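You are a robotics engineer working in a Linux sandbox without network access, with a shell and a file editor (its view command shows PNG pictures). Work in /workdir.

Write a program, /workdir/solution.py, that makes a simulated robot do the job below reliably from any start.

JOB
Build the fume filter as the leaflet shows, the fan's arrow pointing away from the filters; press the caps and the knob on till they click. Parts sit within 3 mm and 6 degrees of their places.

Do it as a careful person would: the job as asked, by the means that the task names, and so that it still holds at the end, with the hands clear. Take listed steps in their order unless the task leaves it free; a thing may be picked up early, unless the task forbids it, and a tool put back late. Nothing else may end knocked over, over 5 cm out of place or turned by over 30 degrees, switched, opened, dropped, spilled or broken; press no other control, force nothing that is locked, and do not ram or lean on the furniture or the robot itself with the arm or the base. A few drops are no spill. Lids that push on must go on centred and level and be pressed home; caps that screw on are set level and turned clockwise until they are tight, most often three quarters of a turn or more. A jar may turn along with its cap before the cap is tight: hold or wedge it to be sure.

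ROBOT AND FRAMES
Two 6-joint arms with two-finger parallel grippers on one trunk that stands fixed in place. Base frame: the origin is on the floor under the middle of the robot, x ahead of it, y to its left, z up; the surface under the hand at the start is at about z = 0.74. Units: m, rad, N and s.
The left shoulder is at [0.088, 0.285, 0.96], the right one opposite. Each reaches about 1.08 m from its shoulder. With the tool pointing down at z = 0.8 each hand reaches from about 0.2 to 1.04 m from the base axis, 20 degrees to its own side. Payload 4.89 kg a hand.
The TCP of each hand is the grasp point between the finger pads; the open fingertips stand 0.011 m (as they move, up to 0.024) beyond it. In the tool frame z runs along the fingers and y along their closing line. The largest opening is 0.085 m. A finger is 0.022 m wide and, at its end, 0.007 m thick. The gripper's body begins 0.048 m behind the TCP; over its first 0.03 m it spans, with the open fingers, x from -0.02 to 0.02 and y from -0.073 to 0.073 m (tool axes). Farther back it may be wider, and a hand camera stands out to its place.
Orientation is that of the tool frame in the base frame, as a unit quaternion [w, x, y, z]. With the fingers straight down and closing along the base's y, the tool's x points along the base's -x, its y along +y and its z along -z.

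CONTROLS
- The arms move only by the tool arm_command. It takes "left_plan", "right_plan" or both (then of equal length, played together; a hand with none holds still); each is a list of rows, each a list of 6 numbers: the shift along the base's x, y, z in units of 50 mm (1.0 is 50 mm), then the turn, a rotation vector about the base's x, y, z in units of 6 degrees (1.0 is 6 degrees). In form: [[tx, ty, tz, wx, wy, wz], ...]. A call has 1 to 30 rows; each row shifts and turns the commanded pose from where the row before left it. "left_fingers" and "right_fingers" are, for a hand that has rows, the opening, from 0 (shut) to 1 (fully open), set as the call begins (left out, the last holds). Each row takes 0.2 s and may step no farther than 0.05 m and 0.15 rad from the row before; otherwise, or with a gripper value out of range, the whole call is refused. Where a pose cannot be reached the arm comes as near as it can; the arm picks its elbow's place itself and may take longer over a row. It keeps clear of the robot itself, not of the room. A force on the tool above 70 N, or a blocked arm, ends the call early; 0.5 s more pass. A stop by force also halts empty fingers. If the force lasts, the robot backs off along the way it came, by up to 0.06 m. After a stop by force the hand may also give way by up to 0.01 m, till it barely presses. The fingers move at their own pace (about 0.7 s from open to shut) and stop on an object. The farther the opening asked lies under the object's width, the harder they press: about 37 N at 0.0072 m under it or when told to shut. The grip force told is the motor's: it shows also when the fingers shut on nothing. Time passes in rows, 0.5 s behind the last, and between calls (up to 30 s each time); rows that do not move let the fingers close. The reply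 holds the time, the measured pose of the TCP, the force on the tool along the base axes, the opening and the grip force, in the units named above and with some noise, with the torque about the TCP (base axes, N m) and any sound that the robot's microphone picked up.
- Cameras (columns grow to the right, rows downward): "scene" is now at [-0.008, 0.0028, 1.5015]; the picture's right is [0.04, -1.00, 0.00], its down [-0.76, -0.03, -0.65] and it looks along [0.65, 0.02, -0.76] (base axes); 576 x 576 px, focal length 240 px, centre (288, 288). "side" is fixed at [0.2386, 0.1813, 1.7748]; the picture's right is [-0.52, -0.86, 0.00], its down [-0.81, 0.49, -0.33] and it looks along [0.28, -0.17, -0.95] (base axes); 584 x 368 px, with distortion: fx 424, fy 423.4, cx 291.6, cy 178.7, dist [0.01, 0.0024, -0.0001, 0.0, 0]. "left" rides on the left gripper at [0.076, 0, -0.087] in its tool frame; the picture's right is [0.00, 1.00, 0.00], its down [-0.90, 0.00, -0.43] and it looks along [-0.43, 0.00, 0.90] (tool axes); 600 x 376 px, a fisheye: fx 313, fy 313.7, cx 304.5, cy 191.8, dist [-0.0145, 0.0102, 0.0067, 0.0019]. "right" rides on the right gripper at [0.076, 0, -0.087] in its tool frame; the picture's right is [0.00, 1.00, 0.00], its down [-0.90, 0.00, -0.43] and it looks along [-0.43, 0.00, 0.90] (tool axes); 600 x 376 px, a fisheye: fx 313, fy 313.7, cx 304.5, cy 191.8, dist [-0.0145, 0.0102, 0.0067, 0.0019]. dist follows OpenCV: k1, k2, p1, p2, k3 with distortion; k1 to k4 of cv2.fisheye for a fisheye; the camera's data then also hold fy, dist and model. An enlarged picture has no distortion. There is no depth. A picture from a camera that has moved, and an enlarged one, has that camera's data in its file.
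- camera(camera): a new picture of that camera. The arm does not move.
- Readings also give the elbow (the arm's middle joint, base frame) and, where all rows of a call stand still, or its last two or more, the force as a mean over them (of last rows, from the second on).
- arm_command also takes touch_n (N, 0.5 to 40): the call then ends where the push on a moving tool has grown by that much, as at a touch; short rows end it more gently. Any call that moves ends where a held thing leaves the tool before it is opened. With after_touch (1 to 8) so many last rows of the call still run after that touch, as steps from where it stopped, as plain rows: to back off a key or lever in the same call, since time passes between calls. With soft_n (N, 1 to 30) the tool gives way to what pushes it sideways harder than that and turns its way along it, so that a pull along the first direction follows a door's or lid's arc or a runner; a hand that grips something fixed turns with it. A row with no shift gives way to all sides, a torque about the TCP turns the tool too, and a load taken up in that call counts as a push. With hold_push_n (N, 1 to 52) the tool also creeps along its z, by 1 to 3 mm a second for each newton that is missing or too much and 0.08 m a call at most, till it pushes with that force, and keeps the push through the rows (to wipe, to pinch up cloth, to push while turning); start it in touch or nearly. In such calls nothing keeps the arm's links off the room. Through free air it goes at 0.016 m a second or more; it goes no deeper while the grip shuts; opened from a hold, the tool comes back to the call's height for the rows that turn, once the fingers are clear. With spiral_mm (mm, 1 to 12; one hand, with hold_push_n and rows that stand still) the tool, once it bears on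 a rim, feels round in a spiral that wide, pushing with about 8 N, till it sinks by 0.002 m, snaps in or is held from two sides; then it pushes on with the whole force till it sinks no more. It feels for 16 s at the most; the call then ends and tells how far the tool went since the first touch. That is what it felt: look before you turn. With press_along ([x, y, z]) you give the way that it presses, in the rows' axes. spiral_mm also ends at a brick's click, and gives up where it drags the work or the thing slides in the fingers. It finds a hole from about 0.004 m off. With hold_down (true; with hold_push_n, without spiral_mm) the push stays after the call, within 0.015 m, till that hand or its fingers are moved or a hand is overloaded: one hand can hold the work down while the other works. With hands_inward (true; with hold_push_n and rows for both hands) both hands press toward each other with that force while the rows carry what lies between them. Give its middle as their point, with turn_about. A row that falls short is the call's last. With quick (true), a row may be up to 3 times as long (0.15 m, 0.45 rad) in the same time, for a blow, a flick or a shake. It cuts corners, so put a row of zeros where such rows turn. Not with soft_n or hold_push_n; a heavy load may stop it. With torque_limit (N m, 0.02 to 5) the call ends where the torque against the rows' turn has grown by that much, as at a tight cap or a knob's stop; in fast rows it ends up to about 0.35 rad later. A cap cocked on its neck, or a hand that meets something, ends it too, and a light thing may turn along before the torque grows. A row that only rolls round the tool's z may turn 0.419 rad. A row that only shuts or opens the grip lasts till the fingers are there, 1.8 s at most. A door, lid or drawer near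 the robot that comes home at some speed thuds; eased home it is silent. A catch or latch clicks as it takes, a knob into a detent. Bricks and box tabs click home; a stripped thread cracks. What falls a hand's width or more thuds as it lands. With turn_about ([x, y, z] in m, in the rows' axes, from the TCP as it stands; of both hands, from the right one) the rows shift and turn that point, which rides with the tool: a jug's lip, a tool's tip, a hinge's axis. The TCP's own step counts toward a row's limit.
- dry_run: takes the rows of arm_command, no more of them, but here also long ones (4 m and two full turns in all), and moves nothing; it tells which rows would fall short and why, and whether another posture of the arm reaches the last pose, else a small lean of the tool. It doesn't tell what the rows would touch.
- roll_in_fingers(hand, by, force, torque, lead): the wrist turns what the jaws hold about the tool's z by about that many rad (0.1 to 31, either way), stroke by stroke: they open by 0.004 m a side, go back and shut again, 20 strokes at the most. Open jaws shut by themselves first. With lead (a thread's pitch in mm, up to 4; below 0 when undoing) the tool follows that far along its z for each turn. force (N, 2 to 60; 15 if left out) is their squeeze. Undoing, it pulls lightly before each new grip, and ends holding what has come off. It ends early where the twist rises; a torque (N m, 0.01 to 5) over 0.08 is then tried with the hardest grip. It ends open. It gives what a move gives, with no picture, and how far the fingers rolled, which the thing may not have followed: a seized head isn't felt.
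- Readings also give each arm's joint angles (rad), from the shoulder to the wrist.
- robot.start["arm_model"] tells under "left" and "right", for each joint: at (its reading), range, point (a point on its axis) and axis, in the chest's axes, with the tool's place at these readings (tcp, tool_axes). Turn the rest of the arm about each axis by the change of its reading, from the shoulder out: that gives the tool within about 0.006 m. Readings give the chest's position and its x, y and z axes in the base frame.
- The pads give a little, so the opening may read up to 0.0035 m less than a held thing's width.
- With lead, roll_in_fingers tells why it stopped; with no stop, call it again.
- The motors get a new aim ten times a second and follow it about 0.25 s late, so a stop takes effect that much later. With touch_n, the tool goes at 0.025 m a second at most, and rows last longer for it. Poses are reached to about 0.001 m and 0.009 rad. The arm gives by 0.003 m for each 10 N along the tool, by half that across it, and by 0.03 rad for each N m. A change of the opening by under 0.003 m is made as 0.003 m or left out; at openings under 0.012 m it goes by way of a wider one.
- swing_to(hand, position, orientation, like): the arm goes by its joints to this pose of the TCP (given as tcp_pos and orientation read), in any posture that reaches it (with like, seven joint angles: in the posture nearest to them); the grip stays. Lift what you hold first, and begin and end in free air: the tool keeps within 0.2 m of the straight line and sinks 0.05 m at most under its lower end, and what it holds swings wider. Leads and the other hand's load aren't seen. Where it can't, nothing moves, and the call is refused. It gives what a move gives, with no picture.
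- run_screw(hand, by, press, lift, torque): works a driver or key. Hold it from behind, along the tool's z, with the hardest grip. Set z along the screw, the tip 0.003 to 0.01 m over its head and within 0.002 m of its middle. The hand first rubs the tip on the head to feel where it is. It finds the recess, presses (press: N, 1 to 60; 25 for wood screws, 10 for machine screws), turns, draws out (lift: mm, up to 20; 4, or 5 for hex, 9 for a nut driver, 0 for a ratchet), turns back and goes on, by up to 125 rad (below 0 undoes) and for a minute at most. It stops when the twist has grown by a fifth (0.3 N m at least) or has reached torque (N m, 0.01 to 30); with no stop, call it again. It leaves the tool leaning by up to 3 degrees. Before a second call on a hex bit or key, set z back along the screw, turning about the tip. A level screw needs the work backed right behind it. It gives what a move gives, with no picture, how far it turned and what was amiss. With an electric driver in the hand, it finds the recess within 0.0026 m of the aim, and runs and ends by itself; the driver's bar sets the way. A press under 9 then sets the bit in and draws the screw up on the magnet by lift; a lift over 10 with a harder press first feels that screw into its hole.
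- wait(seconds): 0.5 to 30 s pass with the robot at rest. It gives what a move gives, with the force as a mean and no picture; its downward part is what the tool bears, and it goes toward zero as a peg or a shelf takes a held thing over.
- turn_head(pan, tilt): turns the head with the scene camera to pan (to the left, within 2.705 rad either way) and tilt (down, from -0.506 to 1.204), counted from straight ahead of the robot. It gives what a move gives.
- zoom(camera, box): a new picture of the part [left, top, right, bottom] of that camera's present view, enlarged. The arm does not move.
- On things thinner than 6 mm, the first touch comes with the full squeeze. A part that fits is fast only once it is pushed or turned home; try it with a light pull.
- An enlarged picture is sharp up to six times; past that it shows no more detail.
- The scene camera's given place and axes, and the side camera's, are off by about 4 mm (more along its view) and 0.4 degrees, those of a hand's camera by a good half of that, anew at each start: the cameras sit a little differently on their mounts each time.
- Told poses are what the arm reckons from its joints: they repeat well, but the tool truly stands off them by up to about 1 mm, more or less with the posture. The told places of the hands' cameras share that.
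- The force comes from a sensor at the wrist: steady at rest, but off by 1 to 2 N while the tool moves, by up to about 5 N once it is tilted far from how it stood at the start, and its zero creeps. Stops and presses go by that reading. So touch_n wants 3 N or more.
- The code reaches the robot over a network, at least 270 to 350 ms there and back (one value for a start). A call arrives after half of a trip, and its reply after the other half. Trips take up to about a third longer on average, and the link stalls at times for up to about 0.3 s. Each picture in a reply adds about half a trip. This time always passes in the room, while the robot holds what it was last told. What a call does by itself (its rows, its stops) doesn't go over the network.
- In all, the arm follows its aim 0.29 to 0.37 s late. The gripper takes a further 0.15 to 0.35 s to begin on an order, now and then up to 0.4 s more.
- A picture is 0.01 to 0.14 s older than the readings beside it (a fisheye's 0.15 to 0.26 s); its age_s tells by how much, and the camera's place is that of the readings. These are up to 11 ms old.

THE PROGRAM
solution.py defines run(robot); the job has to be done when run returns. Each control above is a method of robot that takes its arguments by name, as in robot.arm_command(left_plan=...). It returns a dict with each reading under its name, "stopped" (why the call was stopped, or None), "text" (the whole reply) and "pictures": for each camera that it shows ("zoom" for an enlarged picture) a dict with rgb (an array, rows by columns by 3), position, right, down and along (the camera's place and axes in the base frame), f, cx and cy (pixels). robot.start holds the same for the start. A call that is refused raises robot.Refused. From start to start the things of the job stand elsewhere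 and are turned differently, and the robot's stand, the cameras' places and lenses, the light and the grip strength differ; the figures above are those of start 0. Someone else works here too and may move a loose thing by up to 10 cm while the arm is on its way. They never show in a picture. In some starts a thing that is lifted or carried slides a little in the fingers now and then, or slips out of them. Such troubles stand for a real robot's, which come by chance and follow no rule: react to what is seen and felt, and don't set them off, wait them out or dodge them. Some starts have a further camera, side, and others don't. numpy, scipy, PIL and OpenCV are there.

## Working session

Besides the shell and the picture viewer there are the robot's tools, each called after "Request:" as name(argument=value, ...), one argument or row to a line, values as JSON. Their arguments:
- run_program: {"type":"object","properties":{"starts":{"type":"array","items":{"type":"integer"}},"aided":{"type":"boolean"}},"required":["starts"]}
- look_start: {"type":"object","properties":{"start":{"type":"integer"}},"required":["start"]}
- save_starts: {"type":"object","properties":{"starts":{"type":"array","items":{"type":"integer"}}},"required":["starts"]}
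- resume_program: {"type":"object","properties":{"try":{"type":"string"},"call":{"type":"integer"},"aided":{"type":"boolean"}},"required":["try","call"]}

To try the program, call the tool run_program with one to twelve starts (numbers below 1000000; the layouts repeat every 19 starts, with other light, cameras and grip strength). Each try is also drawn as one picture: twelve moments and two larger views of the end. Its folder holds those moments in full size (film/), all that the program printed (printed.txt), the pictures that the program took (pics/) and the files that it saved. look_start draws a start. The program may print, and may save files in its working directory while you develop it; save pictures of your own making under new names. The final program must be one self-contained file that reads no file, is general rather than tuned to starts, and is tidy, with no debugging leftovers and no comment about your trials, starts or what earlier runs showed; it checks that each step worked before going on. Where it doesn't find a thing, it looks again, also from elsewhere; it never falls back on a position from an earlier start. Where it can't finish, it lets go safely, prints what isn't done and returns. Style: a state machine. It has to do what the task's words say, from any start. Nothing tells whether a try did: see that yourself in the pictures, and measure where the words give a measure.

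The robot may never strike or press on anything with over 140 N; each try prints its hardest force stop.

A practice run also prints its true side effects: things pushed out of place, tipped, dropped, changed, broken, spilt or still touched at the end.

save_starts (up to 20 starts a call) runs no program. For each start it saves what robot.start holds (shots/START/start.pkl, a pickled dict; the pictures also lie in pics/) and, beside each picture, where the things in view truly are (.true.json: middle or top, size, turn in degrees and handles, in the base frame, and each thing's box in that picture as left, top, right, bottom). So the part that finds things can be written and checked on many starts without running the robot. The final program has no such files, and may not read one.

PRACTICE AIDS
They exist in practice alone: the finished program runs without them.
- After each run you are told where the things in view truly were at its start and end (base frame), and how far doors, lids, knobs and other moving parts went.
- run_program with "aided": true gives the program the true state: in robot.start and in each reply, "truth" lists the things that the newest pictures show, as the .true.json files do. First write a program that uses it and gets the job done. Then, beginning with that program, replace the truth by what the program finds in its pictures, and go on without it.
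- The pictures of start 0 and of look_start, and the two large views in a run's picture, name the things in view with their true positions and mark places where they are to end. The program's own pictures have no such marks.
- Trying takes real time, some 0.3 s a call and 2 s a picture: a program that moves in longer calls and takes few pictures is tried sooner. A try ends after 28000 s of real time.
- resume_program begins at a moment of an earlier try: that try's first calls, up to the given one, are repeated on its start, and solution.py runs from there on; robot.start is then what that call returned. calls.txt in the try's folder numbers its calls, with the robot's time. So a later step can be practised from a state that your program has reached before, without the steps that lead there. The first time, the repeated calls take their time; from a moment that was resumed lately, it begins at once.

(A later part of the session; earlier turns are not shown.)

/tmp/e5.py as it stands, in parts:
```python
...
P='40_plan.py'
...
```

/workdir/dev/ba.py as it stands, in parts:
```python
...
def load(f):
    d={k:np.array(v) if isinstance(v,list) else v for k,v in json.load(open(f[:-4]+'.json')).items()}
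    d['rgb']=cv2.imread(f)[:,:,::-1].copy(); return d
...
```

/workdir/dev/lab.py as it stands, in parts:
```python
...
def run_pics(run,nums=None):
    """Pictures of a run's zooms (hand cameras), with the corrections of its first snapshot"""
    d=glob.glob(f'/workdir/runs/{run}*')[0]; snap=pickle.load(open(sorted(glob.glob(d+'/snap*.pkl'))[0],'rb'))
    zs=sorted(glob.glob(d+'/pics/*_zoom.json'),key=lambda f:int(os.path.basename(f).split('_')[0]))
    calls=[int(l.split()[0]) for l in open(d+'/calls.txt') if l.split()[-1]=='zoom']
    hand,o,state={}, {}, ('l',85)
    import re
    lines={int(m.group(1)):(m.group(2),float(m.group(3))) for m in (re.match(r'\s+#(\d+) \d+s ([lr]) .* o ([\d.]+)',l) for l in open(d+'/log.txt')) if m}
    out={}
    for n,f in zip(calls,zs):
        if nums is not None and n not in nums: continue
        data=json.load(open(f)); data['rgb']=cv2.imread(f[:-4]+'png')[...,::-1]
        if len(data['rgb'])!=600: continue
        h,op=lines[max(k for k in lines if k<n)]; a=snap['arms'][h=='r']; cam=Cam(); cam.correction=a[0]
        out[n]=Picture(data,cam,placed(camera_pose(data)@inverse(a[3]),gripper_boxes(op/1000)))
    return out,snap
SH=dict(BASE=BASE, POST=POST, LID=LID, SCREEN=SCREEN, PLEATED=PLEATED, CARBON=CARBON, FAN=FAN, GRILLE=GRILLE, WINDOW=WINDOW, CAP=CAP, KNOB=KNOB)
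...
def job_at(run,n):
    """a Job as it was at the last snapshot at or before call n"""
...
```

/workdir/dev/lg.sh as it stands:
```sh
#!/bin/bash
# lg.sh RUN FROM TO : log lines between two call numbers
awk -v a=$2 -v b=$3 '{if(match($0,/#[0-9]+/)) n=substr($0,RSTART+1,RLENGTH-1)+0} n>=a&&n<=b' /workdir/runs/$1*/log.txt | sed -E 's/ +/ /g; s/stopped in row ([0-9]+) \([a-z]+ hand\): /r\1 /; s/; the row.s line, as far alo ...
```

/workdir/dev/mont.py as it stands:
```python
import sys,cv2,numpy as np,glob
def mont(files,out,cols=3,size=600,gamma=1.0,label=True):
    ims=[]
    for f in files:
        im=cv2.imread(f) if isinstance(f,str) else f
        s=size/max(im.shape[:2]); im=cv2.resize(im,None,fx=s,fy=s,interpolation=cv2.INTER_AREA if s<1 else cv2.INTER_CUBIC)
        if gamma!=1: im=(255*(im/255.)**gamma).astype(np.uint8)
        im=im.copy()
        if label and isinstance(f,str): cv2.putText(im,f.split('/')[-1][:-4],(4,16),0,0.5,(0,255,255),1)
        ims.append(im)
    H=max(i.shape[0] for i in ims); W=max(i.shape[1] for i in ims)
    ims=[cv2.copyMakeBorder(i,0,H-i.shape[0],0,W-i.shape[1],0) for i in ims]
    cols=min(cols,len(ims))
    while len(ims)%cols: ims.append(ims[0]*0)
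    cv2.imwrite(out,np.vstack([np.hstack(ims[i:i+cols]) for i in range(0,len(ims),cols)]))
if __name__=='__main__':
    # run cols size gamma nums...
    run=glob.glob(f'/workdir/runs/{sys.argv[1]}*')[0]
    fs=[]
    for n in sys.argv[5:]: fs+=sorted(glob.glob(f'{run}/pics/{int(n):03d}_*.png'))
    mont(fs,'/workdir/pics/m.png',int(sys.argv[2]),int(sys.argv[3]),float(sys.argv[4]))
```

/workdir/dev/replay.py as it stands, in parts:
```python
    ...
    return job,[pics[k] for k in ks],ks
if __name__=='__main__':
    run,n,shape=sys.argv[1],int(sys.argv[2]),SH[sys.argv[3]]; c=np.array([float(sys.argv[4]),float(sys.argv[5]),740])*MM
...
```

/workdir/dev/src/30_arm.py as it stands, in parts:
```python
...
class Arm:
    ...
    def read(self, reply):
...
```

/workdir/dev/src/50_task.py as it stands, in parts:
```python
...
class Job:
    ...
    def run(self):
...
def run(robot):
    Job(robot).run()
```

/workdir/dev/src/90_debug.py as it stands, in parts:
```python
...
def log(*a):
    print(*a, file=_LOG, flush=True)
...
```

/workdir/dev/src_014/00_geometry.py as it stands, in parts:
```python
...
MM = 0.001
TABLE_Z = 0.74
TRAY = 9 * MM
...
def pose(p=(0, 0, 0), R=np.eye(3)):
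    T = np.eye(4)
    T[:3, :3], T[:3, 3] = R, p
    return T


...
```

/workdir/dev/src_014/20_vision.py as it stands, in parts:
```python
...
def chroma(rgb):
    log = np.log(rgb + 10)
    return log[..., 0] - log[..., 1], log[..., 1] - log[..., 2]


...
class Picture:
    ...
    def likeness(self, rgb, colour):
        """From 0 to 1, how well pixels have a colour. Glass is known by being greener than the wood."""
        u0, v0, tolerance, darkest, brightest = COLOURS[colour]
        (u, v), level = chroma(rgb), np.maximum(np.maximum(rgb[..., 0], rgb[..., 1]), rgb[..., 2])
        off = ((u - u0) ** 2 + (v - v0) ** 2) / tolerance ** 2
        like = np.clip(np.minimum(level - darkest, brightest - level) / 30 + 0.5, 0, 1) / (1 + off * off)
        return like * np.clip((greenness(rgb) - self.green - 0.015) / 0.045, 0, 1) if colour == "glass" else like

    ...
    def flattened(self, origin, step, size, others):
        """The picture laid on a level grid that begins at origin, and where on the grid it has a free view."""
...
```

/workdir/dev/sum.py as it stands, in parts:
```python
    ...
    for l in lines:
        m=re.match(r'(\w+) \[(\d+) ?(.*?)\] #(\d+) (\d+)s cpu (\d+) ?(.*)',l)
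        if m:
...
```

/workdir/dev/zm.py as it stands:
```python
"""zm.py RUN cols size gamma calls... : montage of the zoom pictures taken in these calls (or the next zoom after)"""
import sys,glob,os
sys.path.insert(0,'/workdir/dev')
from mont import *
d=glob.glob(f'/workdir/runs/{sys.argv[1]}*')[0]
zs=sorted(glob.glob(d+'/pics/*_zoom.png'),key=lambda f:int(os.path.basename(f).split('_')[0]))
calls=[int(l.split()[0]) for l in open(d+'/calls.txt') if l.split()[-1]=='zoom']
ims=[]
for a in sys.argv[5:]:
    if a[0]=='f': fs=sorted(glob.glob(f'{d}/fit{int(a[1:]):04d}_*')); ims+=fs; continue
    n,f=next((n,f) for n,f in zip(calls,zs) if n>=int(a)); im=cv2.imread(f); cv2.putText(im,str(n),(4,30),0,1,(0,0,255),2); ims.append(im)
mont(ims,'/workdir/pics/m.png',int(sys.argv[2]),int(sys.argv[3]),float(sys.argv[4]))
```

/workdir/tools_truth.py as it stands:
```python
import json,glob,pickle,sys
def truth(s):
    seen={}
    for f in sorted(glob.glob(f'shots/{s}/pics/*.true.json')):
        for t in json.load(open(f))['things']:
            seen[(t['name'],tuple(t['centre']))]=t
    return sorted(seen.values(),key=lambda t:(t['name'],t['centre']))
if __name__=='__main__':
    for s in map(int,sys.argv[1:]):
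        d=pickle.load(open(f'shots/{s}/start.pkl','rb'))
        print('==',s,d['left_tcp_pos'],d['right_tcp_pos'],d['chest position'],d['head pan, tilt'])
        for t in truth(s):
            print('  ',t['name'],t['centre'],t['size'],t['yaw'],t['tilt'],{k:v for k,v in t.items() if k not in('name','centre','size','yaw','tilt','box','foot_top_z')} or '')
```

View /workdir/pics/m.png

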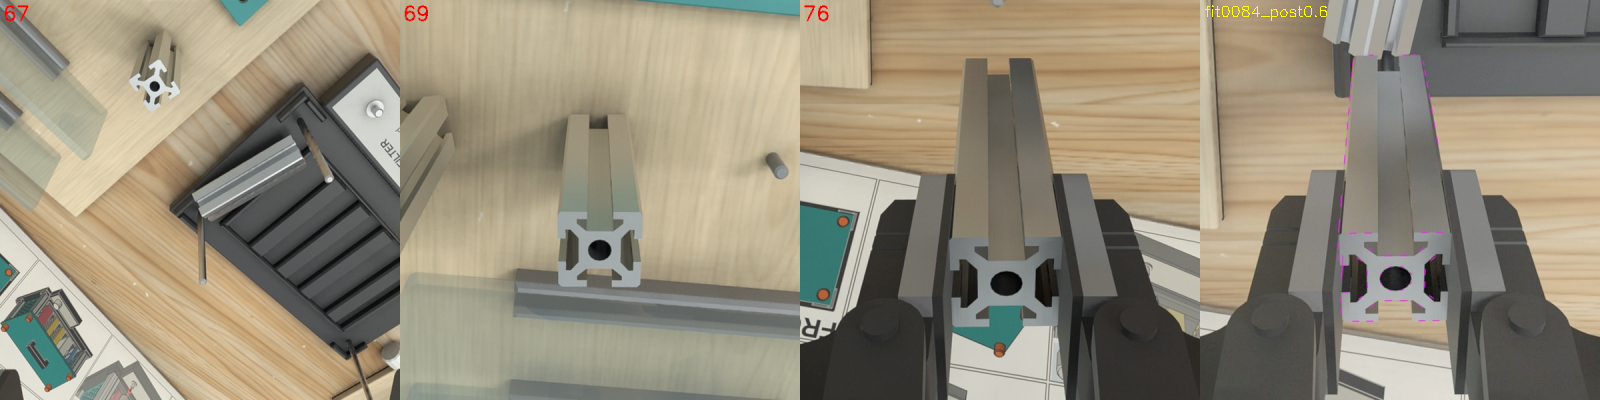

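```bash
cd /workdir && python3 dev/sum.py 016 | cut -c1-420; dev/lg.sh 016_start107 728 745 150 | head -30; python3 dev/zm.py 016_start107 4 400 0.8 737 738 740 742 758 760 762 764
```

```text
016_start103 17 built #693 1849s cpu222
   0 post #0: a.80 r10 RECOVER#52height 116.4 at [ 781. 109. 909. 131. 123. 0.] SEARCH#53 a.81 r10 h0.1 c.73
   1 post #87: a.85 r0 thud RECOVER#95height 123.0 at [ 751. -148. 916. -0. 0. 89.] SEARCH#96 a.85 r0 h0.6 c.73
   3 post #157: a.72 l10H HAND_OVER#165 RECOVER#168height 113.8 at [706. 90. 906. -81. 71. -83.] SEARCH#169 a.72 l3H HAND_OVER#183 slid(0.65>0.79 x1 z3 r2) h-1.2 c.77
   5 filter #240: a.92 l0 RECOVER#257height 23.6 at [710. 52. 816. 0. -0. 86.] c.97
   12 window #416: a.85 r0 RECOVER#427height 123.3 at [615. 20. 916. 0. -0. 177.] SEARCH#428 a.94 l2 h20.4 c.85
   14 cap #488: a.90 l0 RECOVER#499height 36.1 at [761. 111. 883. 0. 0. -19.] c.28 SEARCH#504 a.92 l0 snap h-1.9
   16 cap #553: a.91 l0 SEARCH#562 a.94 l0 snap h-0.7
   17 cap #597: a.81 l45> a.73 l45> a.80 l45> a.82 l45> a.81 l45> a.81 l45> a.80 l45> a.80 l45> a.81 l45> a.82 l45> a.78 l45> a.79 l45> a.80 l45> a.80 l45> a.82 l45> a.80 l45>
016_start104 0 built #311 719s cpu76
   0 post #0: a.85 r0 RECOVER#56height 116.3 at [ 704. -169. 909. -0. 0. 90.] c.22 SEARCH#61 a.83 r0 MISS 111.3 slid(0.73>0.80 x-4 z3 r-2) MISS 111.4 slid(0.72>0.80 x4 z-3 r2) slid(0.73>0.81 x-4 z3 r-2) MISS 110.7 slid(0.72>0.80 x4 z-3 r2) slid(0.72>0.80 x-4 z3 r-2) MISS 110.9 slid(0.73>0.80 x3 z-2 r2) slid(0.72>0.80 x-4 z3 r-2) MISS 110.9 slid(0.72>0.79 x4 z-3 r2) slid(0.71>0.79 x-2 z1 r-1) PUT_BACK#154 a.79 r0 MISS
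016_start107 18 built #786 2040s cpu295
   1 post #63: a.84 r0 RECOVER#78height 107.9 at [698. 148. 901. 0. -0. 90.] c.44 HIGH0.57 PRESS#83 c.37 HIGH0.57 PRESS#91 c.43 SEARCH#99 a.81 l0 h-0.0 c.83
   3 post #163: a.82 r0 RECOVER#173height 123.6 at [ 618. 147. 916. 0. 0. 90.] SEARCH#174 a.61 r2H HAND_OVER#189 slid(0.72>0.79 x-3 z2 r-1) h-1.0 c.84
   4 screen #219: a.95 l0 slid(0.65>0.96 x-1 z6 r-1) h-0.1 c.95
   5 filter #244: a.92 l0 slid(0.68>0.94 x-2 z3 r0) h-0.3 c.97
   6 cassette #269: a.94 l0 thud RECOVER#278height 123.4 at [680. 130. 915. 0. -0. 90.] SEARCH#279 a.96 l0 slid(0.59>0.97 x0 z4 r-0) h-0.2 c.97
   7 cassette #309: a.96 l1H HAND_OVER#318 h0.0 c.94
   8 fan #347: a.95 l0 RECOVER#358height 123.8 at [573. 295. 915. -0. 0. 61.] SEARCH#359 a.92 l0> a.73 l45> a.62 r45> slid(0.77>0.97 x3 z-0 r3) a.92 r0 h-0.2 c.94
   14 cap #574: a.81 l0 RECOVER#584height -51.5 at [653. 208. 795. 0. -0. -91.] SEARCH#585 a.81 l0 snap h-1.8
   15 cap #612: a.93 l0 RECOVER#622height 34.4 at [657. 202. 882. -0. 0. -28.] SEARCH#623 a.86 l0 SEARCH#638 a.96 l0 snap h-2.0
   18 knob #714: a.82 l10 RECOVER#732height 30.2 at [559. -27. 801. -0. -0. -0.] c.12 SEARCH#737 a.00 SEARCH#746 a.03 SEARCH#755 a.41 SEARCH#764 a.00 SEARCH#772 a.07 SEARCH#780
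016_start108 12 built #505 1331s cpu238
   1 post #63: a.78 r0 RECOVER#80height 107.6 at [ 741. -149. 900. 0. 0. 87.] c.75
   2 post #85: a.81 r0 RECOVER#102height 108.1 at [653. 56. 901. 0. -0. 87.] c.82
   3 post #107: a.82 r0 RECOVER#120height 116.3 at [ 662. -145. 909. -0. 0. 87.] SEARCH#121 a.78 r0 h-1.1 c.82
   4 screen #159: a.91 l0 slid(0.79>0.95 x-0 z3 r0) h-0.2 c.97
   5 filter #183: a.93 l0 slid(0.60>0.90 x0 z6 r0) slid(0.42>0.87 x-0 z12 r0) h0.2 c.97
   6 cassette #211: a.95 l0 thud RECOVER#219height 123.4 at [ 709. 40. 915. 0. 0. 87.] SEARCH#220 a.96 l0 h0.0 c.97
   7 cassette #250: a.96 l12H HAND_OVER#257 RECOVER#260height 102.2 at [664. 126. 894. 86. 70. -75.] SEARCH#261 a.94 l8H HAND_OVER#274 slid(0.81>0.96 x-2 z2 r-4) h-0.2 c.96
   9 grille #330: a.91 l0 RECOVER#341height 123.4 at [700. 291. 916. -0. 0. 89.] SEARCH#342 a.91 l0 slid(0.76>0.89 x-0 z5 r-1) h0.4 c.99
   11 window #405: a.81 r0 RECOVER#416height 122.0 at [706. -45. 914. -0. -0. 176.] SEARCH#417 a.73 r0 h21.1 c.75
   12 window #452: a.48 SEARCH#455 SEARCH#461 SEARCH#467 a.57 l0H a.49 SEARCH#484 SEARCH#492 SEARCH#498
016_start109 5 built #240 724s cpu178
   4 screen #144: a.96 l10 RECOVER#157height 122.8 at [719. 22. 914. -0. 0. 93.] SEARCH#158 a.96 r42 h-0.6 c.97
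   5 filter #190: a.91 l10 RECOVER#201height 123.5 at [ 786. 38. 915. 0. 0. 98.] SEARCH#202 SEARCH#208 SEARCH#214 SEARCH#220 SEARCH#227 SEARCH#234
016_start110 16 built #591 1519s cpu204
   2 post #92: a.84 r10 RECOVER#102height 123.7 at [666. -4. 916. 1. 3. 142.] SEARCH#103 a.85 l0 slid(0.69>0.78 x-2 z2 r1) h-2.0 c.83
   9 grille #299: a.89 l0 RECOVER#308height 37.7 at [562. 277. 830. 0. -0. 90.] SEARCH#309 a.91 l0 h-0.0 c.99
   15 cap #475: a.92 l0 a.98 l20 RECOVER#493height 38.9 at [760. -12. 886. 0. -0. -22.] c.23 HIGH0.37 SEARCH#498 a.43 SEARCH#507 a.86 l0 snap h12.0
   16 cap #534: a.00 SEARCH#536 SEARCH#542 a.99 l0 RECOVER#558height 35.2 at [684. 199. 882. 0. -0. -7.] c.12 SEARCH#563 a.44 SEARCH#571 SEARCH#577 SEARCH#584
016_start97 4 built #254 743s cpu173
   0 post #0: a.84 r0 RECOVER#48height 123.3 at [ 842. -109. 916. -125. -129. -1.] SEARCH#49 a.85 r0 h0.4 c.76
   3 post #137: a.87 r0H HAND_OVER#145 slid(0.78>0.85 x-0 z21 r0) h0.4 c.81
   4 screen #222: SEARCH#222 SEARCH#228 SEARCH#234 SEARCH#240 SEARCH#247
   5 filter #205: a.84 l0 RECOVER#215height 123.3 at [ 789. 29. 915. 0. 0. 92.] SEARCH#216
016_start99 4 built #224 662s cpu184
   3 post #119: a.84 r0 RECOVER#132height 116.6 at [ 683. 125. 909. 0. 0. 94.] SEARCH#133 a.85 l10 h-2.1 c.85
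   4 screen #166: a.96 l0 RECOVER#176height 123.2 at [ 648. 191. 915. 0. 0. 92.] SEARCH#177 SEARCH#183 SEARCH#189 SEARCH#196 SEARCH#203 a.81 l15H SEARCH#218
 fit#728 assembly s=1.5 q=0.71 [ 0.02 -0.3 0.01 0. 0. -0.04]
 fit#728 knob s=0.6 q=0.66 [-0.12 -0.05 -0.2 0.03 -0.01 -0. ]
 fit#728 knob s=4 q=0.67 [ 0.24 -0.04 -0.78 0.05 0.02 -0.01]
 fit#728 knob s=4 q=0.65 [-1.18 -0.06 -7.31 0.03 -0.02 -0. ]
 fit#728 knob s=4 q=0.31 [ 0.53 -0. 1.99 -0.01 3.07 0. ]
 #729 1852s l 5r [556. -27.4 817. ] F [-0.8 2.3 0.3] o 21.5 
 INJECT 2
recover [18 knob] #732 1852s cpu 224 height 30.2 at [559. -27. 801. -0. -0. -0.]
 #733 1859s l 5r [555. -26.4 854.5] F [-1.3 1.7 -1. ] o 0.0 
check [18 knob] #733 1859s cpu 224 
 #734 1862s l 8r [556.5 -27.6 901. ] F [-1.2 1.9 -1.3] o 0.0 
 #735 1865s l 5r fingers=1.0 [556.5 -27.6 901. ] F [-1.1 2.2 -1.2] o 85.1 
 #736 1866s l 1r [556.5 -27.6 901. ] F [-0.9 2.2 -1. ] o 85.1 
 fit#737 assembly s=2 q=0.75 [-0.24 0.25 0.11 -0. 0. 0.04]
 fit#737 knob s=0.6 q=0.12 [-0.2 -0.01 -0.01 -0.06 -0.07 -0.01]
 fit#737 knob s=1 q=0.16 [-0.49 -0.12 -1.93 0.04 0.11 0.05]
search [18 knob] #737 1866s cpu 224 
 #738 1872s l 20r [ 349.6 464.9 1169.8] F [ 0. 1.7 -0.1] o 85.1 
 #739 1876s r 17r fingers=1.0 [ 486.9 49.4 1043.6] F [-0.6 -0.7 1. ] o 84.8 
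 #741 1880s r 14r fingers=1.0 [ 601.7 -28.2 1024.9] F [-2.5 0.1 0.9] o 84.8 
 #743 1884s r 14r fingers=1.0 [ 487.9 -104.8 1043.3] F [-0.7 -0.5 1.3] o 84.8 
 stock [559. -27. 771.] new: knob 0.58 [718, -2, 857, -18, -89, -18] gone: []
choose [18 knob] #744 1884s cpu 236 
inspect [18 knob] #744 1884s cpu 237 
 #745 1902s r 18r fingers=1.0 [ 645.9 27.9 930.6] F [ 1. -2.2 1.3] o 84.8 
```

View /workdir/pics/m.png

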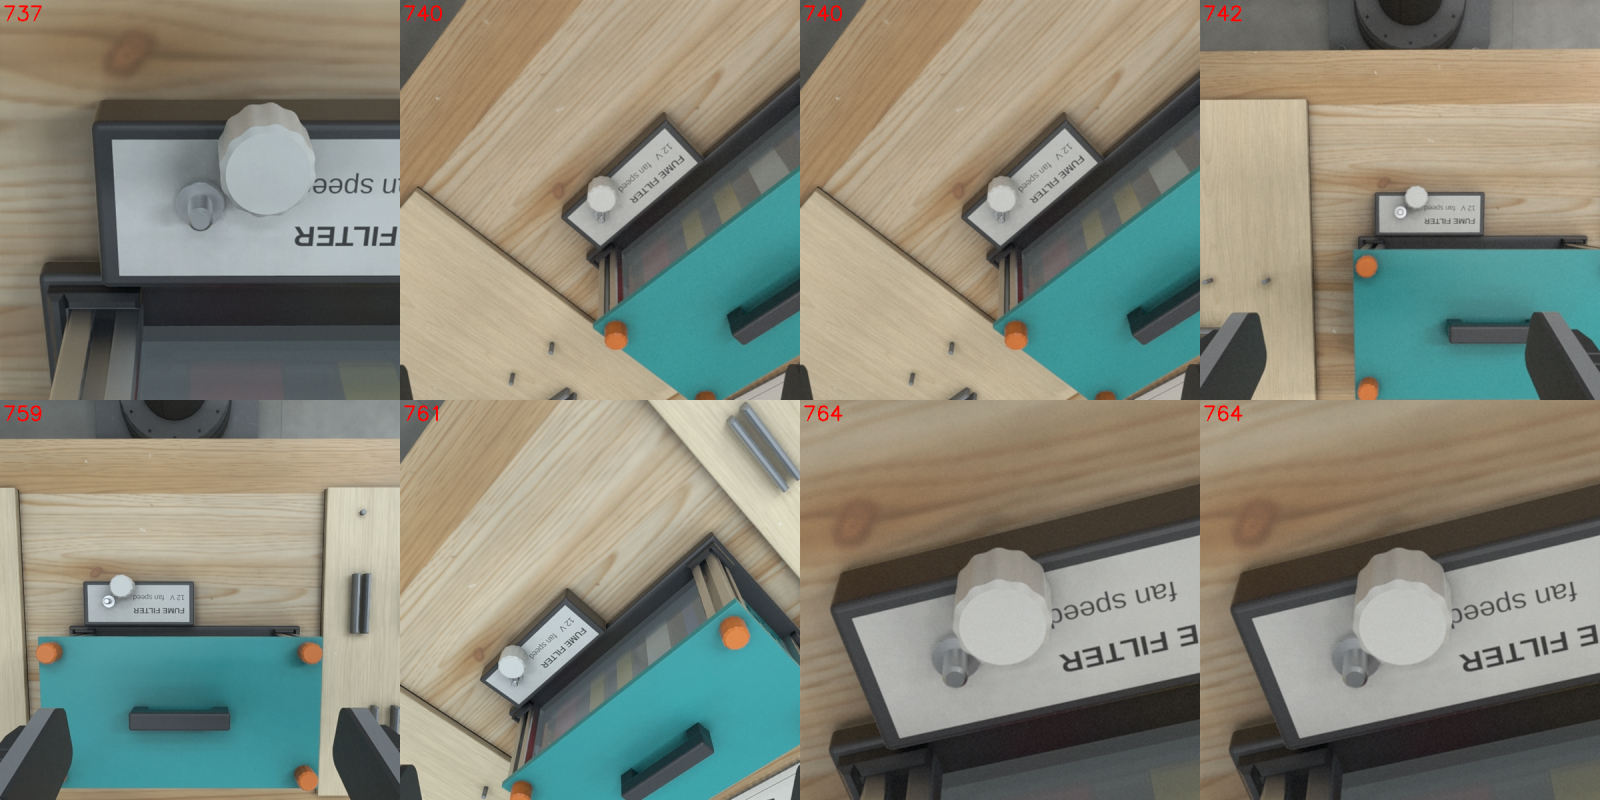

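```bash
cd /workdir && python3 - <<'EOF'
import subprocess,cv2,numpy as np
ims=[]
for a in (['016_start109','203','205','207'],['016_start103','599','562','560'],['016_start110','500','502','507'],['016_start110','565','567','571']):
    subprocess.run(['python3','dev/zm.py',a[0],'3','330','0.8']+a[1:]); ims.append(cv2.imread('pics/m.png'))
cv2.imwrite('pics/m.png',np.vstack([np.hstack(ims[:2]),np.hstack(ims[2:])]))
EOF
dev/lg.sh 016_start103 555 562 150; dev/lg.sh 016_start103 597 612 150
```

```text
 fit#555 cap s=4 q=0.77 [ 0.04 -0.32 -0.18 -0.41 -0.18 -0.13]
 merit=0.91
approach [16 cap] #555 1392s cpu 162 left cost 0.1 final True tilt 0 at [594. 404. 756. 0. -0. 90.]
 #556 1396s l 7r fingers=0.32 [ 593.7 403.8 870.6] F [ 0.4 -0.4 0.7] o 27.1 
 settled 0 [ 0.19 0.09 0.6 ] [-0.08 0.24 -0.19]
 #557 1402s l 25r touch_n=5 [ 593.4 404. 775. ] F [ 0. -0.6 0. ] o 27.1 
grip [16 cap] #557 1402s cpu 162 
 #558 1405s l 5r fingers=0.0 [ 593.4 404. 775.1] F [-0.3 -0.7 -0.1] o 0.0 
 #559 1406s l 1r [ 593.4 404. 775.1] F [-0.3 -0.7 -0.1] o 0.0 
 #560 1408s l 5r fingers=0.32 [ 593.4 404. 775.1] F [-0.2 -0.7 0. ] o 26.8 
 #561 1410s l 1r [ 593.4 404. 775.1] F [-0.1 -0.8 -0.1] o 26.8 
 #562 1411s l 3r [ 593.4 403.4 815.5] F [-0.3 -0.7 0.5] o 26.8 
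search [16 cap] #562 1411s cpu 162 
 #597 1495s l 5r [ 663.7 115.9 877.9] F [ 0.7 -0.7 0. ] o 19.2 
check [16 cap] #597 1495s cpu 167 
choose [17 cap] #597 1495s cpu 167 
inspect [17 cap] #597 1495s cpu 168 
 #598 1501s l 17r fingers=1.0 [ 819.1 312.4 904.8] F [ 1.5 -2.3 -0.7] o 84.8 
 fit#599 cap s=4 q=0.69 [-0.51 -0. -0.43 -0.8 -0.33 -0.16]
 merit=0.81
approach [17 cap] #599 1501s cpu 170 left cost 16.0 final None tilt 45 at [ 746. 200. 747. 166. 69. 0.]
 #600 1506s l 9r fingers=0.32 [ 755.7 209.8 870.3] F [ 1.8 -1.9 -0.6] o 26.8 
 settled 0 [-0.22 0.02 0.3 ] [-0.2 -0.01 0.19]
 #601 1512s l 27r touch_n=5 [ 755.7 209.8 773.6] F [ 1.6 -2.4 0.8] o 26.8 r26 TOUCH 
 #602 1514s l 2r [ 755.8 209.7 774.9] F [ 1.2 -2.5 -0.3] o 26.8 
 #603 1515s l 3r [ 755.3 209.5 815.2] F [ 1.7 -1.8 -1.4] o 26.8 
choose [17 cap] #603 1515s cpu 170 
inspect [17 cap] #603 1515s cpu 172 
 #604 1522s l 21r fingers=1.0 [ 600.1 240.8 905.5] F [-2.3 0.4 -1.2] o 85.2 
 fit#605 cap s=4 q=0.70 [ 0.79 -0.35 -0.14 -0.47 0.08 -0.13]
 merit=0.73
approach [17 cap] #605 1522s cpu 173 left cost 16.2 final None tilt 45 at [ 747. 200. 747. 24. 178. 0.]
 #606 1528s l 10r fingers=0.32 [ 734.1 203.2 869.8] F [-2.2 1. -0.8] o 26.8 
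 settled 0 [-0.14 -0.31 -0.2 ] [-0.31 0.09 -0.14]
 #607 1534s l 27r touch_n=5 [ 734.1 203.1 774.3] F [-1.5 0.5 -0.6] o 26.4 r26 TOUCH 
 #608 1536s l 2r [ 734. 203. 775.3] F [-2.6 1. -0.8] o 26.8 
 #609 1537s l 3r [ 733.6 203. 815.4] F [-2.2 0.6 -1.2] o 26.8 
choose [17 cap] #609 1537s cpu 173 
inspect [17 cap] #609 1537s cpu 175 
 #610 1544s l 21r fingers=1.0 [ 817.3 312.8 904.7] F [ 1. -2.2 -0.9] o 85.2 
 fit#611 cap s=4 q=0.68 [-0.69 0.3 -0.46 -0.79 -0.15 -0.13]
 merit=0.80
approach [17 cap] #611 1544s cpu 177 left cost 20.1 final None tilt 45 at [ 747. 200. 747. -167. -68. -0.]
 #612 1550s l 9r fingers=0.32 [ 756.3 209.2 870.4] F [ 1.1 -1.2 -1.1] o 26.8 
 settled 0 [ 0.23 -0.5 0.4 ] [ 0.17 -0.18 0.18]
```

View /workdir/pics/m.png

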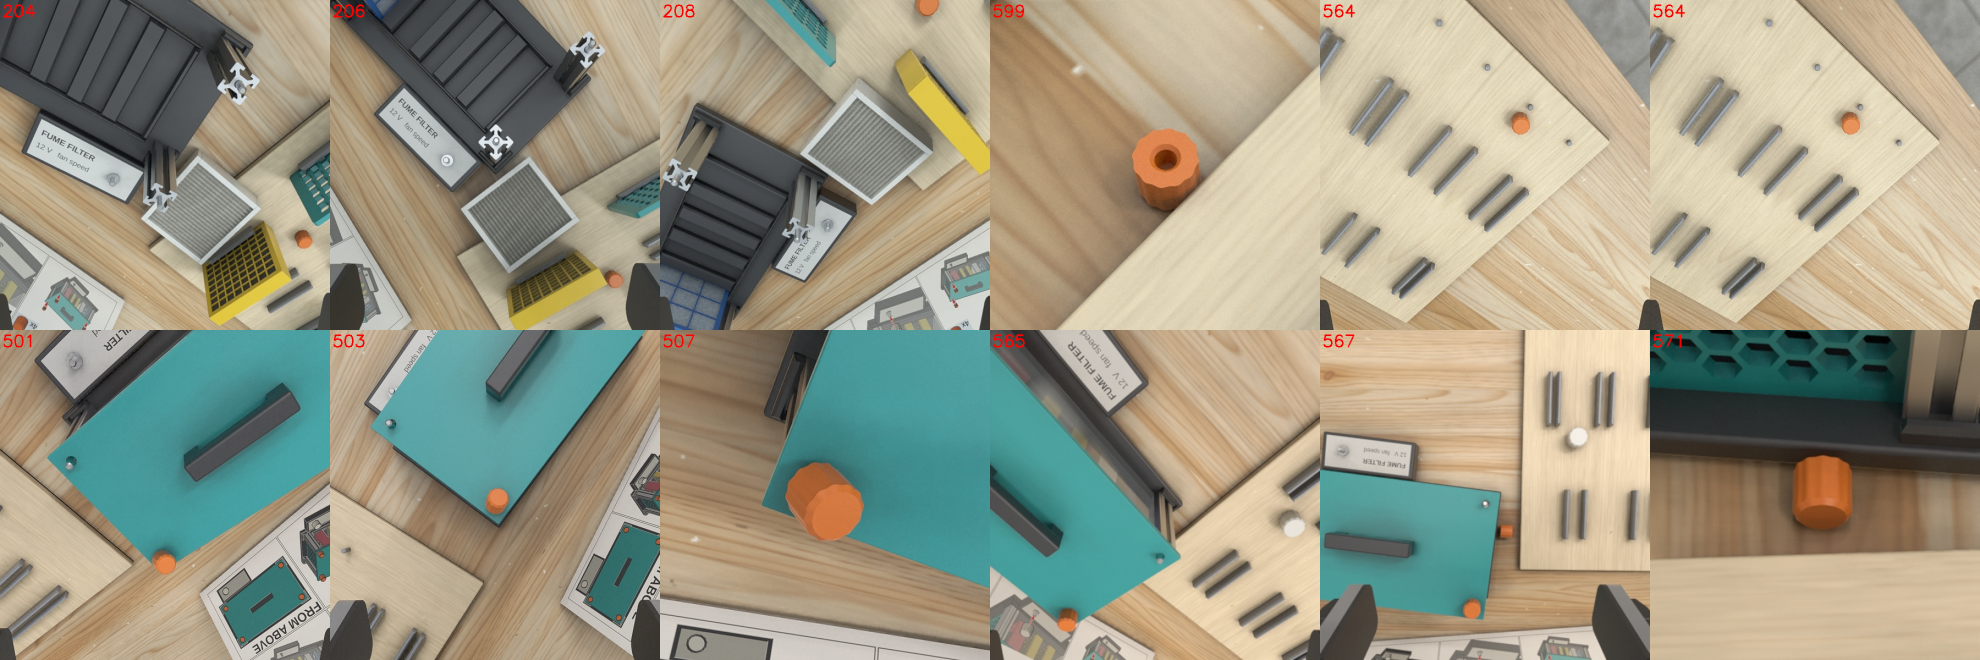

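```bash
cd /workdir && python3 tools_truth.py 3 | head -30; python3 - <<'EOF'
import json,glob
for n in range(19):
    t=json.load(open(glob.glob(f'/workdir/shots/{n}/pics/*scene.true.json')[0]))
    t=t if isinstance(t,list) else t.get('things',t)
    print(n,[(x['name'][:12],[round(v*1000) for v in x.get('middle',x.get('top'))],[round(v*1000) for v in x['size']],x.get('turn_deg',x.get('turn'))) for x in t if 'tray' in x['name'] or 'base' in x['name']])
EOF
```

```text
== 3 [0.5136, 0.3012, 1.0764] [0.5549, -0.0804, 1.0735] [-0.0001, 0.0001, 0.96] [-0.007, 0.56]
   carbon cassette [0.71, 0.425, 0.789] [0.016, 0.086, 0.08] -90.0 0 
   carbon cassette [0.845, 0.255, 0.789] [0.016, 0.086, 0.08] -90.0 0 
   dust screen [0.71, 0.285, 0.789] [0.01, 0.086, 0.08] -90.0 0 
   end grille [0.71, 0.225, 0.789] [0.005, 0.088, 0.081] -90.0 0 
   end grille [0.845, 0.42, 0.789] [0.005, 0.088, 0.081] -90.0 0 
   filter base [0.806, 0.039, 0.794] [0.236, 0.18, 0.108] -82.0 0 
   filter fan [0.71, 0.355, 0.789] [0.025, 0.086, 0.08] 90.0 0 
   filter lid [0.682, -0.265, 0.763] [0.224, 0.124, 0.028] -86.0 0 
   pleated filter [0.845, 0.34, 0.789] [0.022, 0.086, 0.08] -90.0 0 
   rod cap [0.767, 0.316, 0.756] [0.016, 0.016, 0.014] -25.0 0 
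   side window [0.85, -0.254, 0.789] [0.005, 0.188, 0.081] 4.0 0 
   side window [0.9, -0.251, 0.789] [0.005, 0.188, 0.081] 4.0 0 
   slotted post [0.786, -0.168, 0.79] [0.02, 0.02, 0.082] -95.0 0 
   slotted post [0.79, -0.228, 0.79] [0.02, 0.02, 0.082] -88.0 0 
   slotted post [0.794, -0.288, 0.79] [0.02, 0.02, 0.082] -81.0 0 
   slotted post [0.798, -0.348, 0.79] [0.02, 0.02, 0.082] -74.0 0 Traceback (most recent call last):
  File "<stdin>", line 5, in <module>
TypeError: 'NoneType' object is not iterable
```

```bash
cd /workdir && cat > dev/flat.py <<'EOF'
from lab import *
ims=[]
for run in sys.argv[1:]:
    pics,snap=run_pics(run,range(1,45)); P=[pics[k] for k in sorted(pics)]; P=P[5:8]+P[13:16]
    origin=np.r_[snap['base'][:2,3]-[.33,.62],TABLE_Z+TRAY]; acc=np.zeros((1240,600,3),np.float32); n=np.zeros((1240,600,1),np.float32)+1e-3
    st=[]
    for p in P:
        rgb,free=p.flattened(origin,MM,(600,1240),()); st.append(np.where(free[...,None],rgb,np.nan))
    import warnings; warnings.simplefilter('ignore')
    im=np.nan_to_num(np.nanmedian(st,0))[...,::-1].astype(np.uint8); ims.append(np.ascontiguousarray(np.rot90(im)[:, ::-1]))
cv2.imwrite('/workdir/pics/m.png',cv2.resize(np.vstack([np.hstack(ims[i:i+2]) for i in range(0,len(ims),2)]),None,fx=.7,fy=.7,interpolation=cv2.INTER_AREA))
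EOF
dev/py dev/flat.py 016_start97 016_start99 016_start103 016_start108 016_start109 016_start110
```

```text
(no output)
```

View /workdir/pics/m.png

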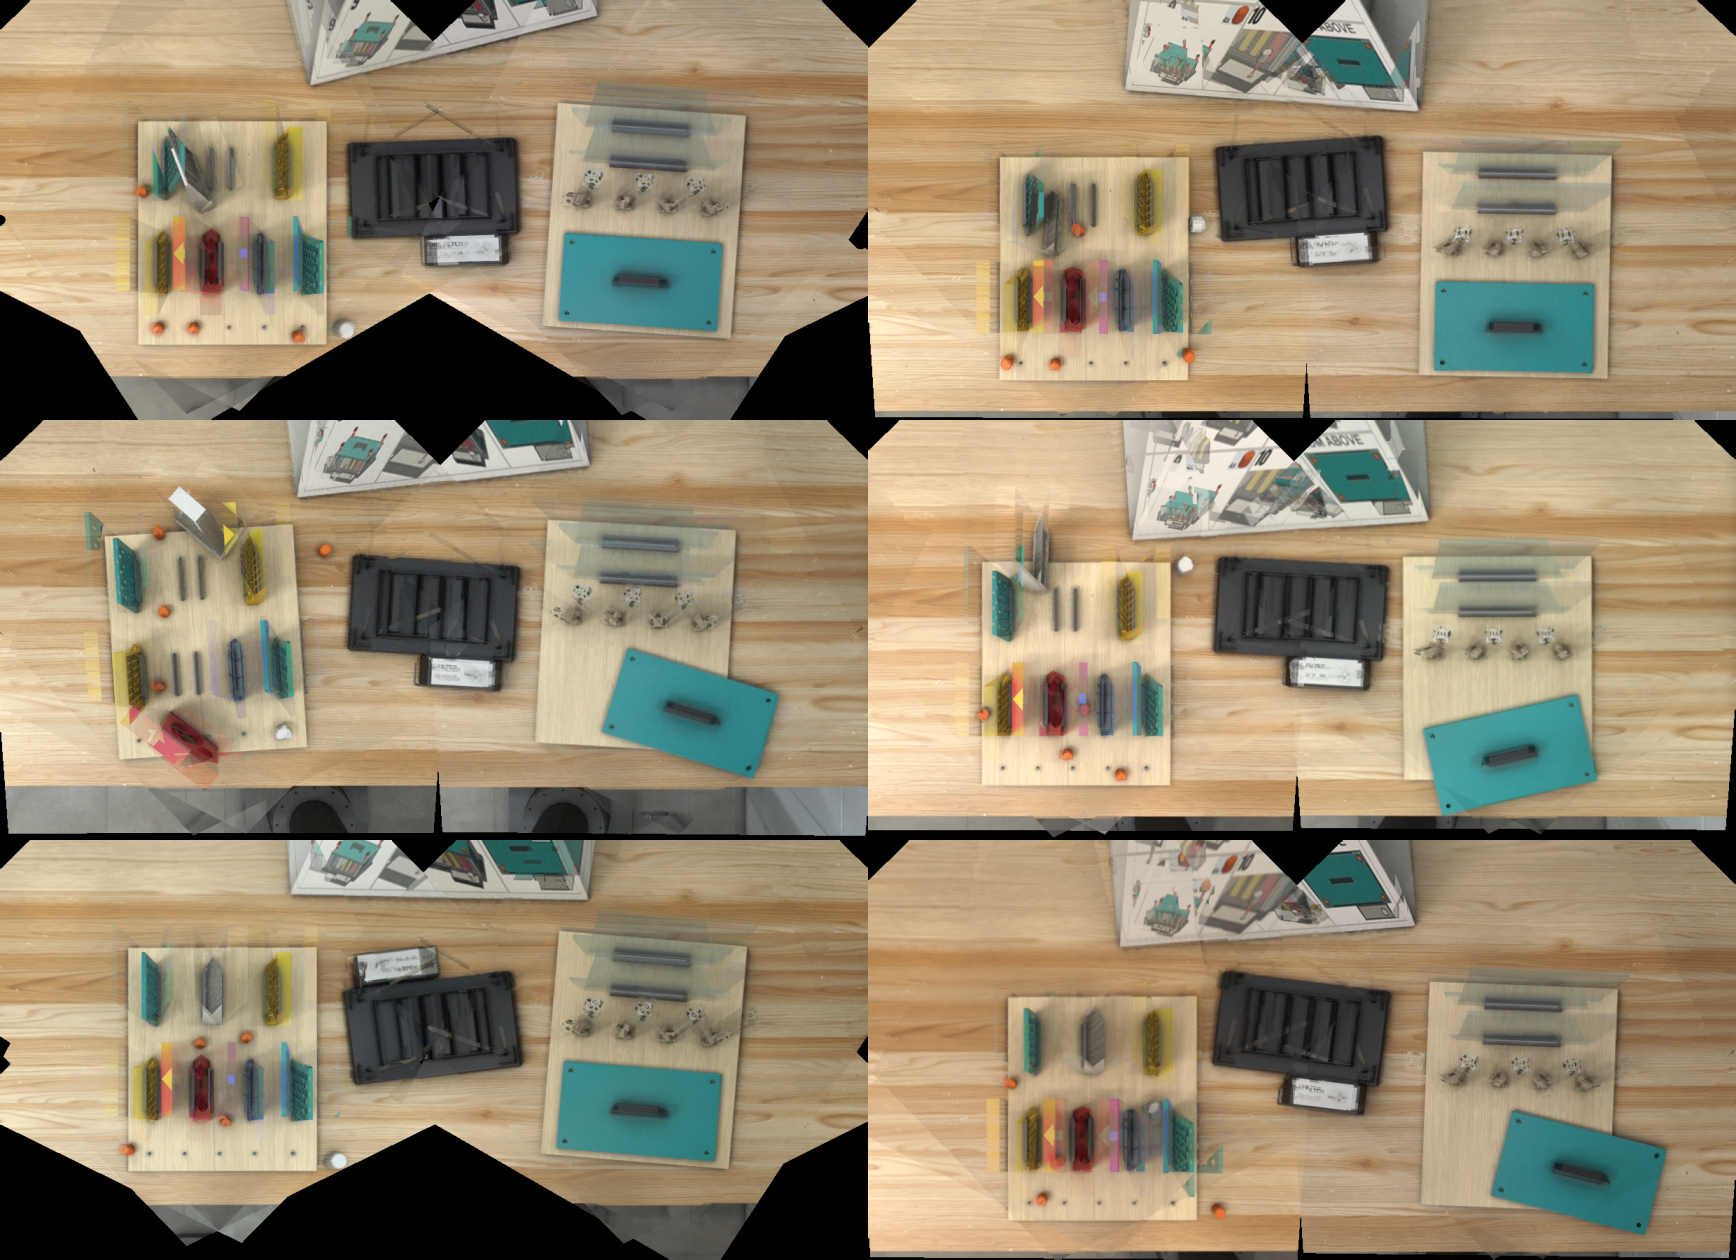

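```bash
cd /workdir
cat > dev/cases.py <<'EOF'
"""cases.py : lists all searches of the runs: (run, call, centre, reach, shape, what was found then)"""
from lab import *
import re
NAME={v.name:v for v in SH.values()}
def searches(run):
    L=open(f'/workdir/runs/{run}/log.txt').read().split('\n'); out=[]; carried=None; prev=''
    for i,l in enumerate(L):
        m=re.match(r'(\w+) \[(\d+) ?(.*?)\] #(\d+)',l)
        if not m: continue
        st,k,name,n=m.groups()
        if st=='choose': carried=None
        if st=='approach': at=np.array([float(x) for x in l[l.rindex('[')+1:l.rindex(']')].replace('-',' -').split()])
        if st=='grip': carried=at[:3]*MM
        if st=='inspect': carried='insp'
        if st=='search':
            s=next((x for x in L[i:i+30] if x.startswith('   stock')),None)
            if s:
                c=np.array([float(x) for x in s[s.index('[')+1:s.index(']')].replace('-',' -').split()])*MM
                found=[(a,float(b),np.array(eval(c_))) for a,b,c_ in re.findall(r'(?:new: |\| )([a-z ]+) ([\d.]+) (\[.*?\])',s)]
                out.append(dict(run=run,n=int(n),centre=c,shape=NAME[name],found=found,carried=carried,prev=prev))
        prev=st
    return out
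def load(case):
    job=job_at(case['run'],case['n']); pics,_=run_pics(case['run'],range(case['n'],case['n']+9)); P=[pics[k] for k in sorted(pics) if k>case['n']][:3]
    if isinstance(case['carried'],np.ndarray):
        job.loose.remove(min((p for p in job.loose if p.shape is case['shape']),key=lambda p:np.linalg.norm(p.pose[:3,3]-case['carried'])))
    return job,P
def all_cases(pat='01[4-9]*'):
    return [c for d in sorted(glob.glob('/workdir/runs/'+pat)) if os.path.exists(d+'/log.txt') for c in searches(os.path.basename(d))]
if __name__=='__main__':
    for c in all_cases():
        if c['prev'] in('recover','check','grip'): print(c['run'][2:].replace('start',''),c['n'],c['prev'][:3],c['shape'].name.split()[-1],(c['centre'][:2]*1000).astype(int),[(a.split()[-1],b,p.tolist()) for a,b,p in c['found']])
EOF
dev/py dev/cases.py
```

```text
4_62 464 rec cap [738 251] [('cap', 0.84, [732, 259, 756, 0, 0, 0]), ('cap', 0.7, [647, 200, 756, 0, 0, 0])]
4_67 102 rec post [ 690 -188] [('post', 0.8, [690, -188, 790, 0, 0, 82])]
4_67 499 gri cap [755 453] [('cap', 0.75, [706, 440, 756, 0, 0, 0])]
4_73 590 che knob [781 -45] [('knob', 0.49, [782, -48, 770, 0, 0, 0])]
6_103 53 rec post [781 109] [('post', 0.76, [838, 121, 750, 87, -29, -29])]
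6_103 96 rec post [ 751 -148] [('post', 0.77, [722, -233, 790, 0, 0, 3])]
6_103 169 rec post [706  90] [('post', 0.7, [737, 60, 769, -8, -89, -13])]
6_103 428 rec window [615  20] [('window', 0.98, [622, 48, 798, -11, 1, -1])]
6_103 504 che cap [763 109] [('cap', 0.72, [747, 200, 747, -180, 0, 0])]
6_103 562 gri cap [594 404] [('cap', 0.8, [534, 388, 756, 0, 0, 0])]
6_104 61 che post [ 705 -168] [('post', 0.61, [656, -166, 767, 45, 80, 28])]
6_107 99 che post [698 148] [('post', 0.8, [700, 147, 800, 0, 0, 16])]
6_107 174 rec post [618 147] [('post', 0.73, [622, 102, 769, 90, -2, -2]), ('cap', 0.67, [582, 317, 747, 180, 0, 0])]
6_107 279 rec cassette [680 130] [('cassette', 0.8, [790, 213, 789, 66, -58, -69]), ('cap', 0.72, [583, 313, 770, 3, -90, 3])]
6_107 359 rec fan [573 295] [('fan', 0.86, [579, 361, 773, -70, 69, 70]), ('cap', 0.84, [500, 392, 756, 0, 0, 0]), ('cap', 0.66, [581, 313, 756, 0, 0, 0])]
6_107 585 rec cap [653 208] [('cap', 0.8, [655, 208, 756, 0, 0, 0])]
6_107 623 rec cap [657 202] [('cap', 0.77, [618, 247, 756, 0, 0, 0])]
6_107 638 gri cap [619 247] [('cap', 0.76, [681, 216, 756, 0, 0, 0])]
6_107 737 che knob [559 -27] [('knob', 0.58, [718, -2, 857, -18, -89, -18])]
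6_108 121 rec post [ 662 -145] [('post', 0.81, [660, -144, 790, 0, 0, -8])]
6_108 220 rec cassette [709  40] [('cassette', 0.78, [665, 133, 755, -72, -55, -81])]
6_108 261 rec cassette [664 126] [('cassette', 0.77, [640, 126, 754, 65, -81, 54]), ('cap', 0.99, [469, 209, 769, 180, 0, 0])]
6_108 342 rec grille [700 291] [('grille', 0.77, [696, 371, 790, 0, 0, -90])]
6_108 417 rec window [706 -45] [('window', 0.77, [677, -231, 742, -69, -69, -69])]
6_109 158 rec screen [719  22] [('screen', 0.69, [669, 60, 773, -99, -106, -38])]
6_109 202 rec filter [786  38] [('filter', 0.73, [786, 87, 759, 82, -74, 70])]
6_110 103 rec post [666  -4] [('post', 0.78, [656, -114, 790, 0, 0, 38])]
6_110 309 rec grille [562 277] [('grille', 0.67, [560, 277, 790, 0, 0, -90]), ('cap', 0.7, [480, 459, 769, -180, 0, 0]), ('knob', 0.65, [606, 305, 758, 0, 0, 0])]
6_110 498 che cap [760 -12] [('cap', 0.51, [758, -9, 850, -1, 0, 0])]
6_110 563 che cap [686 199] [('cap', 0.55, [716, 226, 748, -71, -68, -71])]
6_97 49 rec post [ 842 -109] [('post', 0.76, [916, -119, 750, -65, -75, 75])]
6_97 216 rec filter [789  29] [('screen', 0.76, [767, 67, 792, 124, -120, 11]), ('filter', 0.84, [784, 42, 796, 118, -114, 33])]
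6_99 133 rec post [683 125] [('post', 0.89, [681, 124, 790, 0, 0, 5]), ('knob', 0.63, [668, 179, 751, -70, -69, -70])]
6_99 177 rec screen [648 191] []
6_99 218 gri screen [595 235] [('knob', 1.01, [398, 403, 772, -8, -90, -8])]
```

```bash
cd /workdir && cat > dev/t1.py <<'EOF'
from lab import *
def at(run,n,pts):
    p=run_pics(run,[n])[0][n]
    for x,y in pts:
        rgb=p.rgb[y-3:y+4,x-3:x+4].mean((0,1)); print(run,n,(x,y),rgb.round(),np.round(chroma(rgb),2),{c:round(float(p.likeness(rgb,c)),2) for c in('orange','wood','white','hole','red')})
k=600/330
at('016_start110',571,[(int(x*k),int(y*k)) for x,y in[(172,185),(172,150),(150,150),(195,150),(110,170),(230,170)]])
at('016_start103',599,[(int(x*k),int(y*k)) for x,y in[(176,160),(176,140),(176,195),(150,190),(130,200)]])
at('016_start110',507,[(int(x*k),int(y*k)) for x,y in[(175,180),(150,150),(135,170)]])
at('016_start107',764,[(int(x*1.5),int(y*1.5)) for x,y in[(202,220),(200,165),(100,220),(265,200)]])
EOF
dev/py dev/t1.py
```

```text
016_start110 571 (312, 336) [112.  49.  17.] [0.72 0.79] {'orange': 0.65, 'wood': 0.0, 'white': 0.0, 'hole': 0.59, 'red': 0.06}
016_start110 571 (312, 272) [181.  84.  32.] [0.71 0.81] {'orange': 0.6, 'wood': 0.0, 'white': 0.0, 'hole': 0.0, 'red': 0.05}
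016_start110 571 (272, 272) [139.  61.  18.] [0.74 0.92] {'orange': 0.26, 'wood': 0.0, 'white': 0.0, 'hole': 0.0, 'red': 0.04}
016_start110 571 (354, 272) [166.  74.  22.] [0.74 0.95] {'orange': 0.2, 'wood': 0.0, 'white': 0.0, 'hole': 0.0, 'red': 0.03}
016_start110 571 (200, 309) [107.  79.  53.] [0.28 0.35] {'orange': 0.21, 'wood': 0.37, 'white': 0.0, 'hole': 0.75, 'red': 0.09}
016_start110 571 (418, 309) [108.  77.  51.] [0.3  0.35] {'orange': 0.25, 'wood': 0.28, 'white': 0.0, 'hole': 0.74, 'red': 0.09}
016_start103 599 (320, 290) [74. 19.  1.] [1.05 0.94] {'orange': 0.06, 'wood': 0.0, 'white': 0.0, 'hole': 0.95, 'red': 0.04}
016_start103 599 (320, 254) [218. 116.  61.] [0.59 0.58] {'orange': 1.0, 'wood': 0.01, 'white': 0.0, 'hole': 0.0, 'red': 0.11}
016_start103 599 (320, 354) [112.  54.  24.] [0.63 0.65] {'orange': 0.99, 'wood': 0.0, 'white': 0.0, 'hole': 0.61, 'red': 0.09}
016_start103 599 (272, 345) [106.  65.  40.] [0.43 0.4 ] {'orange': 0.66, 'wood': 0.05, 'white': 0.0, 'hole': 0.79, 'red': 0.13}
016_start103 599 (236, 363) [118.  95.  72.] [0.2  0.25] {'orange': 0.09, 'wood': 0.98, 'white': 0.02, 'hole': 0.41, 'red': 0.08}
016_start110 507 (318, 327) [202. 100.  46.] [0.65 0.67] {'orange': 0.98, 'wood': 0.0, 'white': 0.0, 'hole': 0.0, 'red': 0.09}
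016_start110 507 (272, 272) [153.  74.  31.] [0.66 0.72] {'orange': 0.91, 'wood': 0.0, 'white': 0.0, 'hole': 0.0, 'red': 0.07}
016_start110 507 (245, 309) [152.  75.  35.] [0.64 0.63] {'orange': 1.0, 'wood': 0.0, 'white': 0.0, 'hole': 0.0, 'red': 0.1}
016_start107 764 (303, 330) [179. 181. 177.] [-0.01  0.02] {'orange': 0.01, 'wood': 0.13, 'white': 1.0, 'hole': 0.0, 'red': 0.04}
016_start107 764 (300, 247) [134. 129. 120.] [0.03 0.07] {'orange': 0.02, 'wood': 0.33, 'white': 0.82, 'hole': 0.0, 'red': 0.05}
016_start107 764 (150, 330) [151. 152. 149.] [-0.01  0.02] {'orange': 0.01, 'wood': 0.13, 'white': 1.0, 'hole': 0.0, 'red': 0.04}
016_start107 764 (397, 300) [148. 150. 145.] [-0.01  0.03] {'orange': 0.02, 'wood': 0.14, 'white': 1.0, 'hole': 0.0, 'red': 0.04}
```

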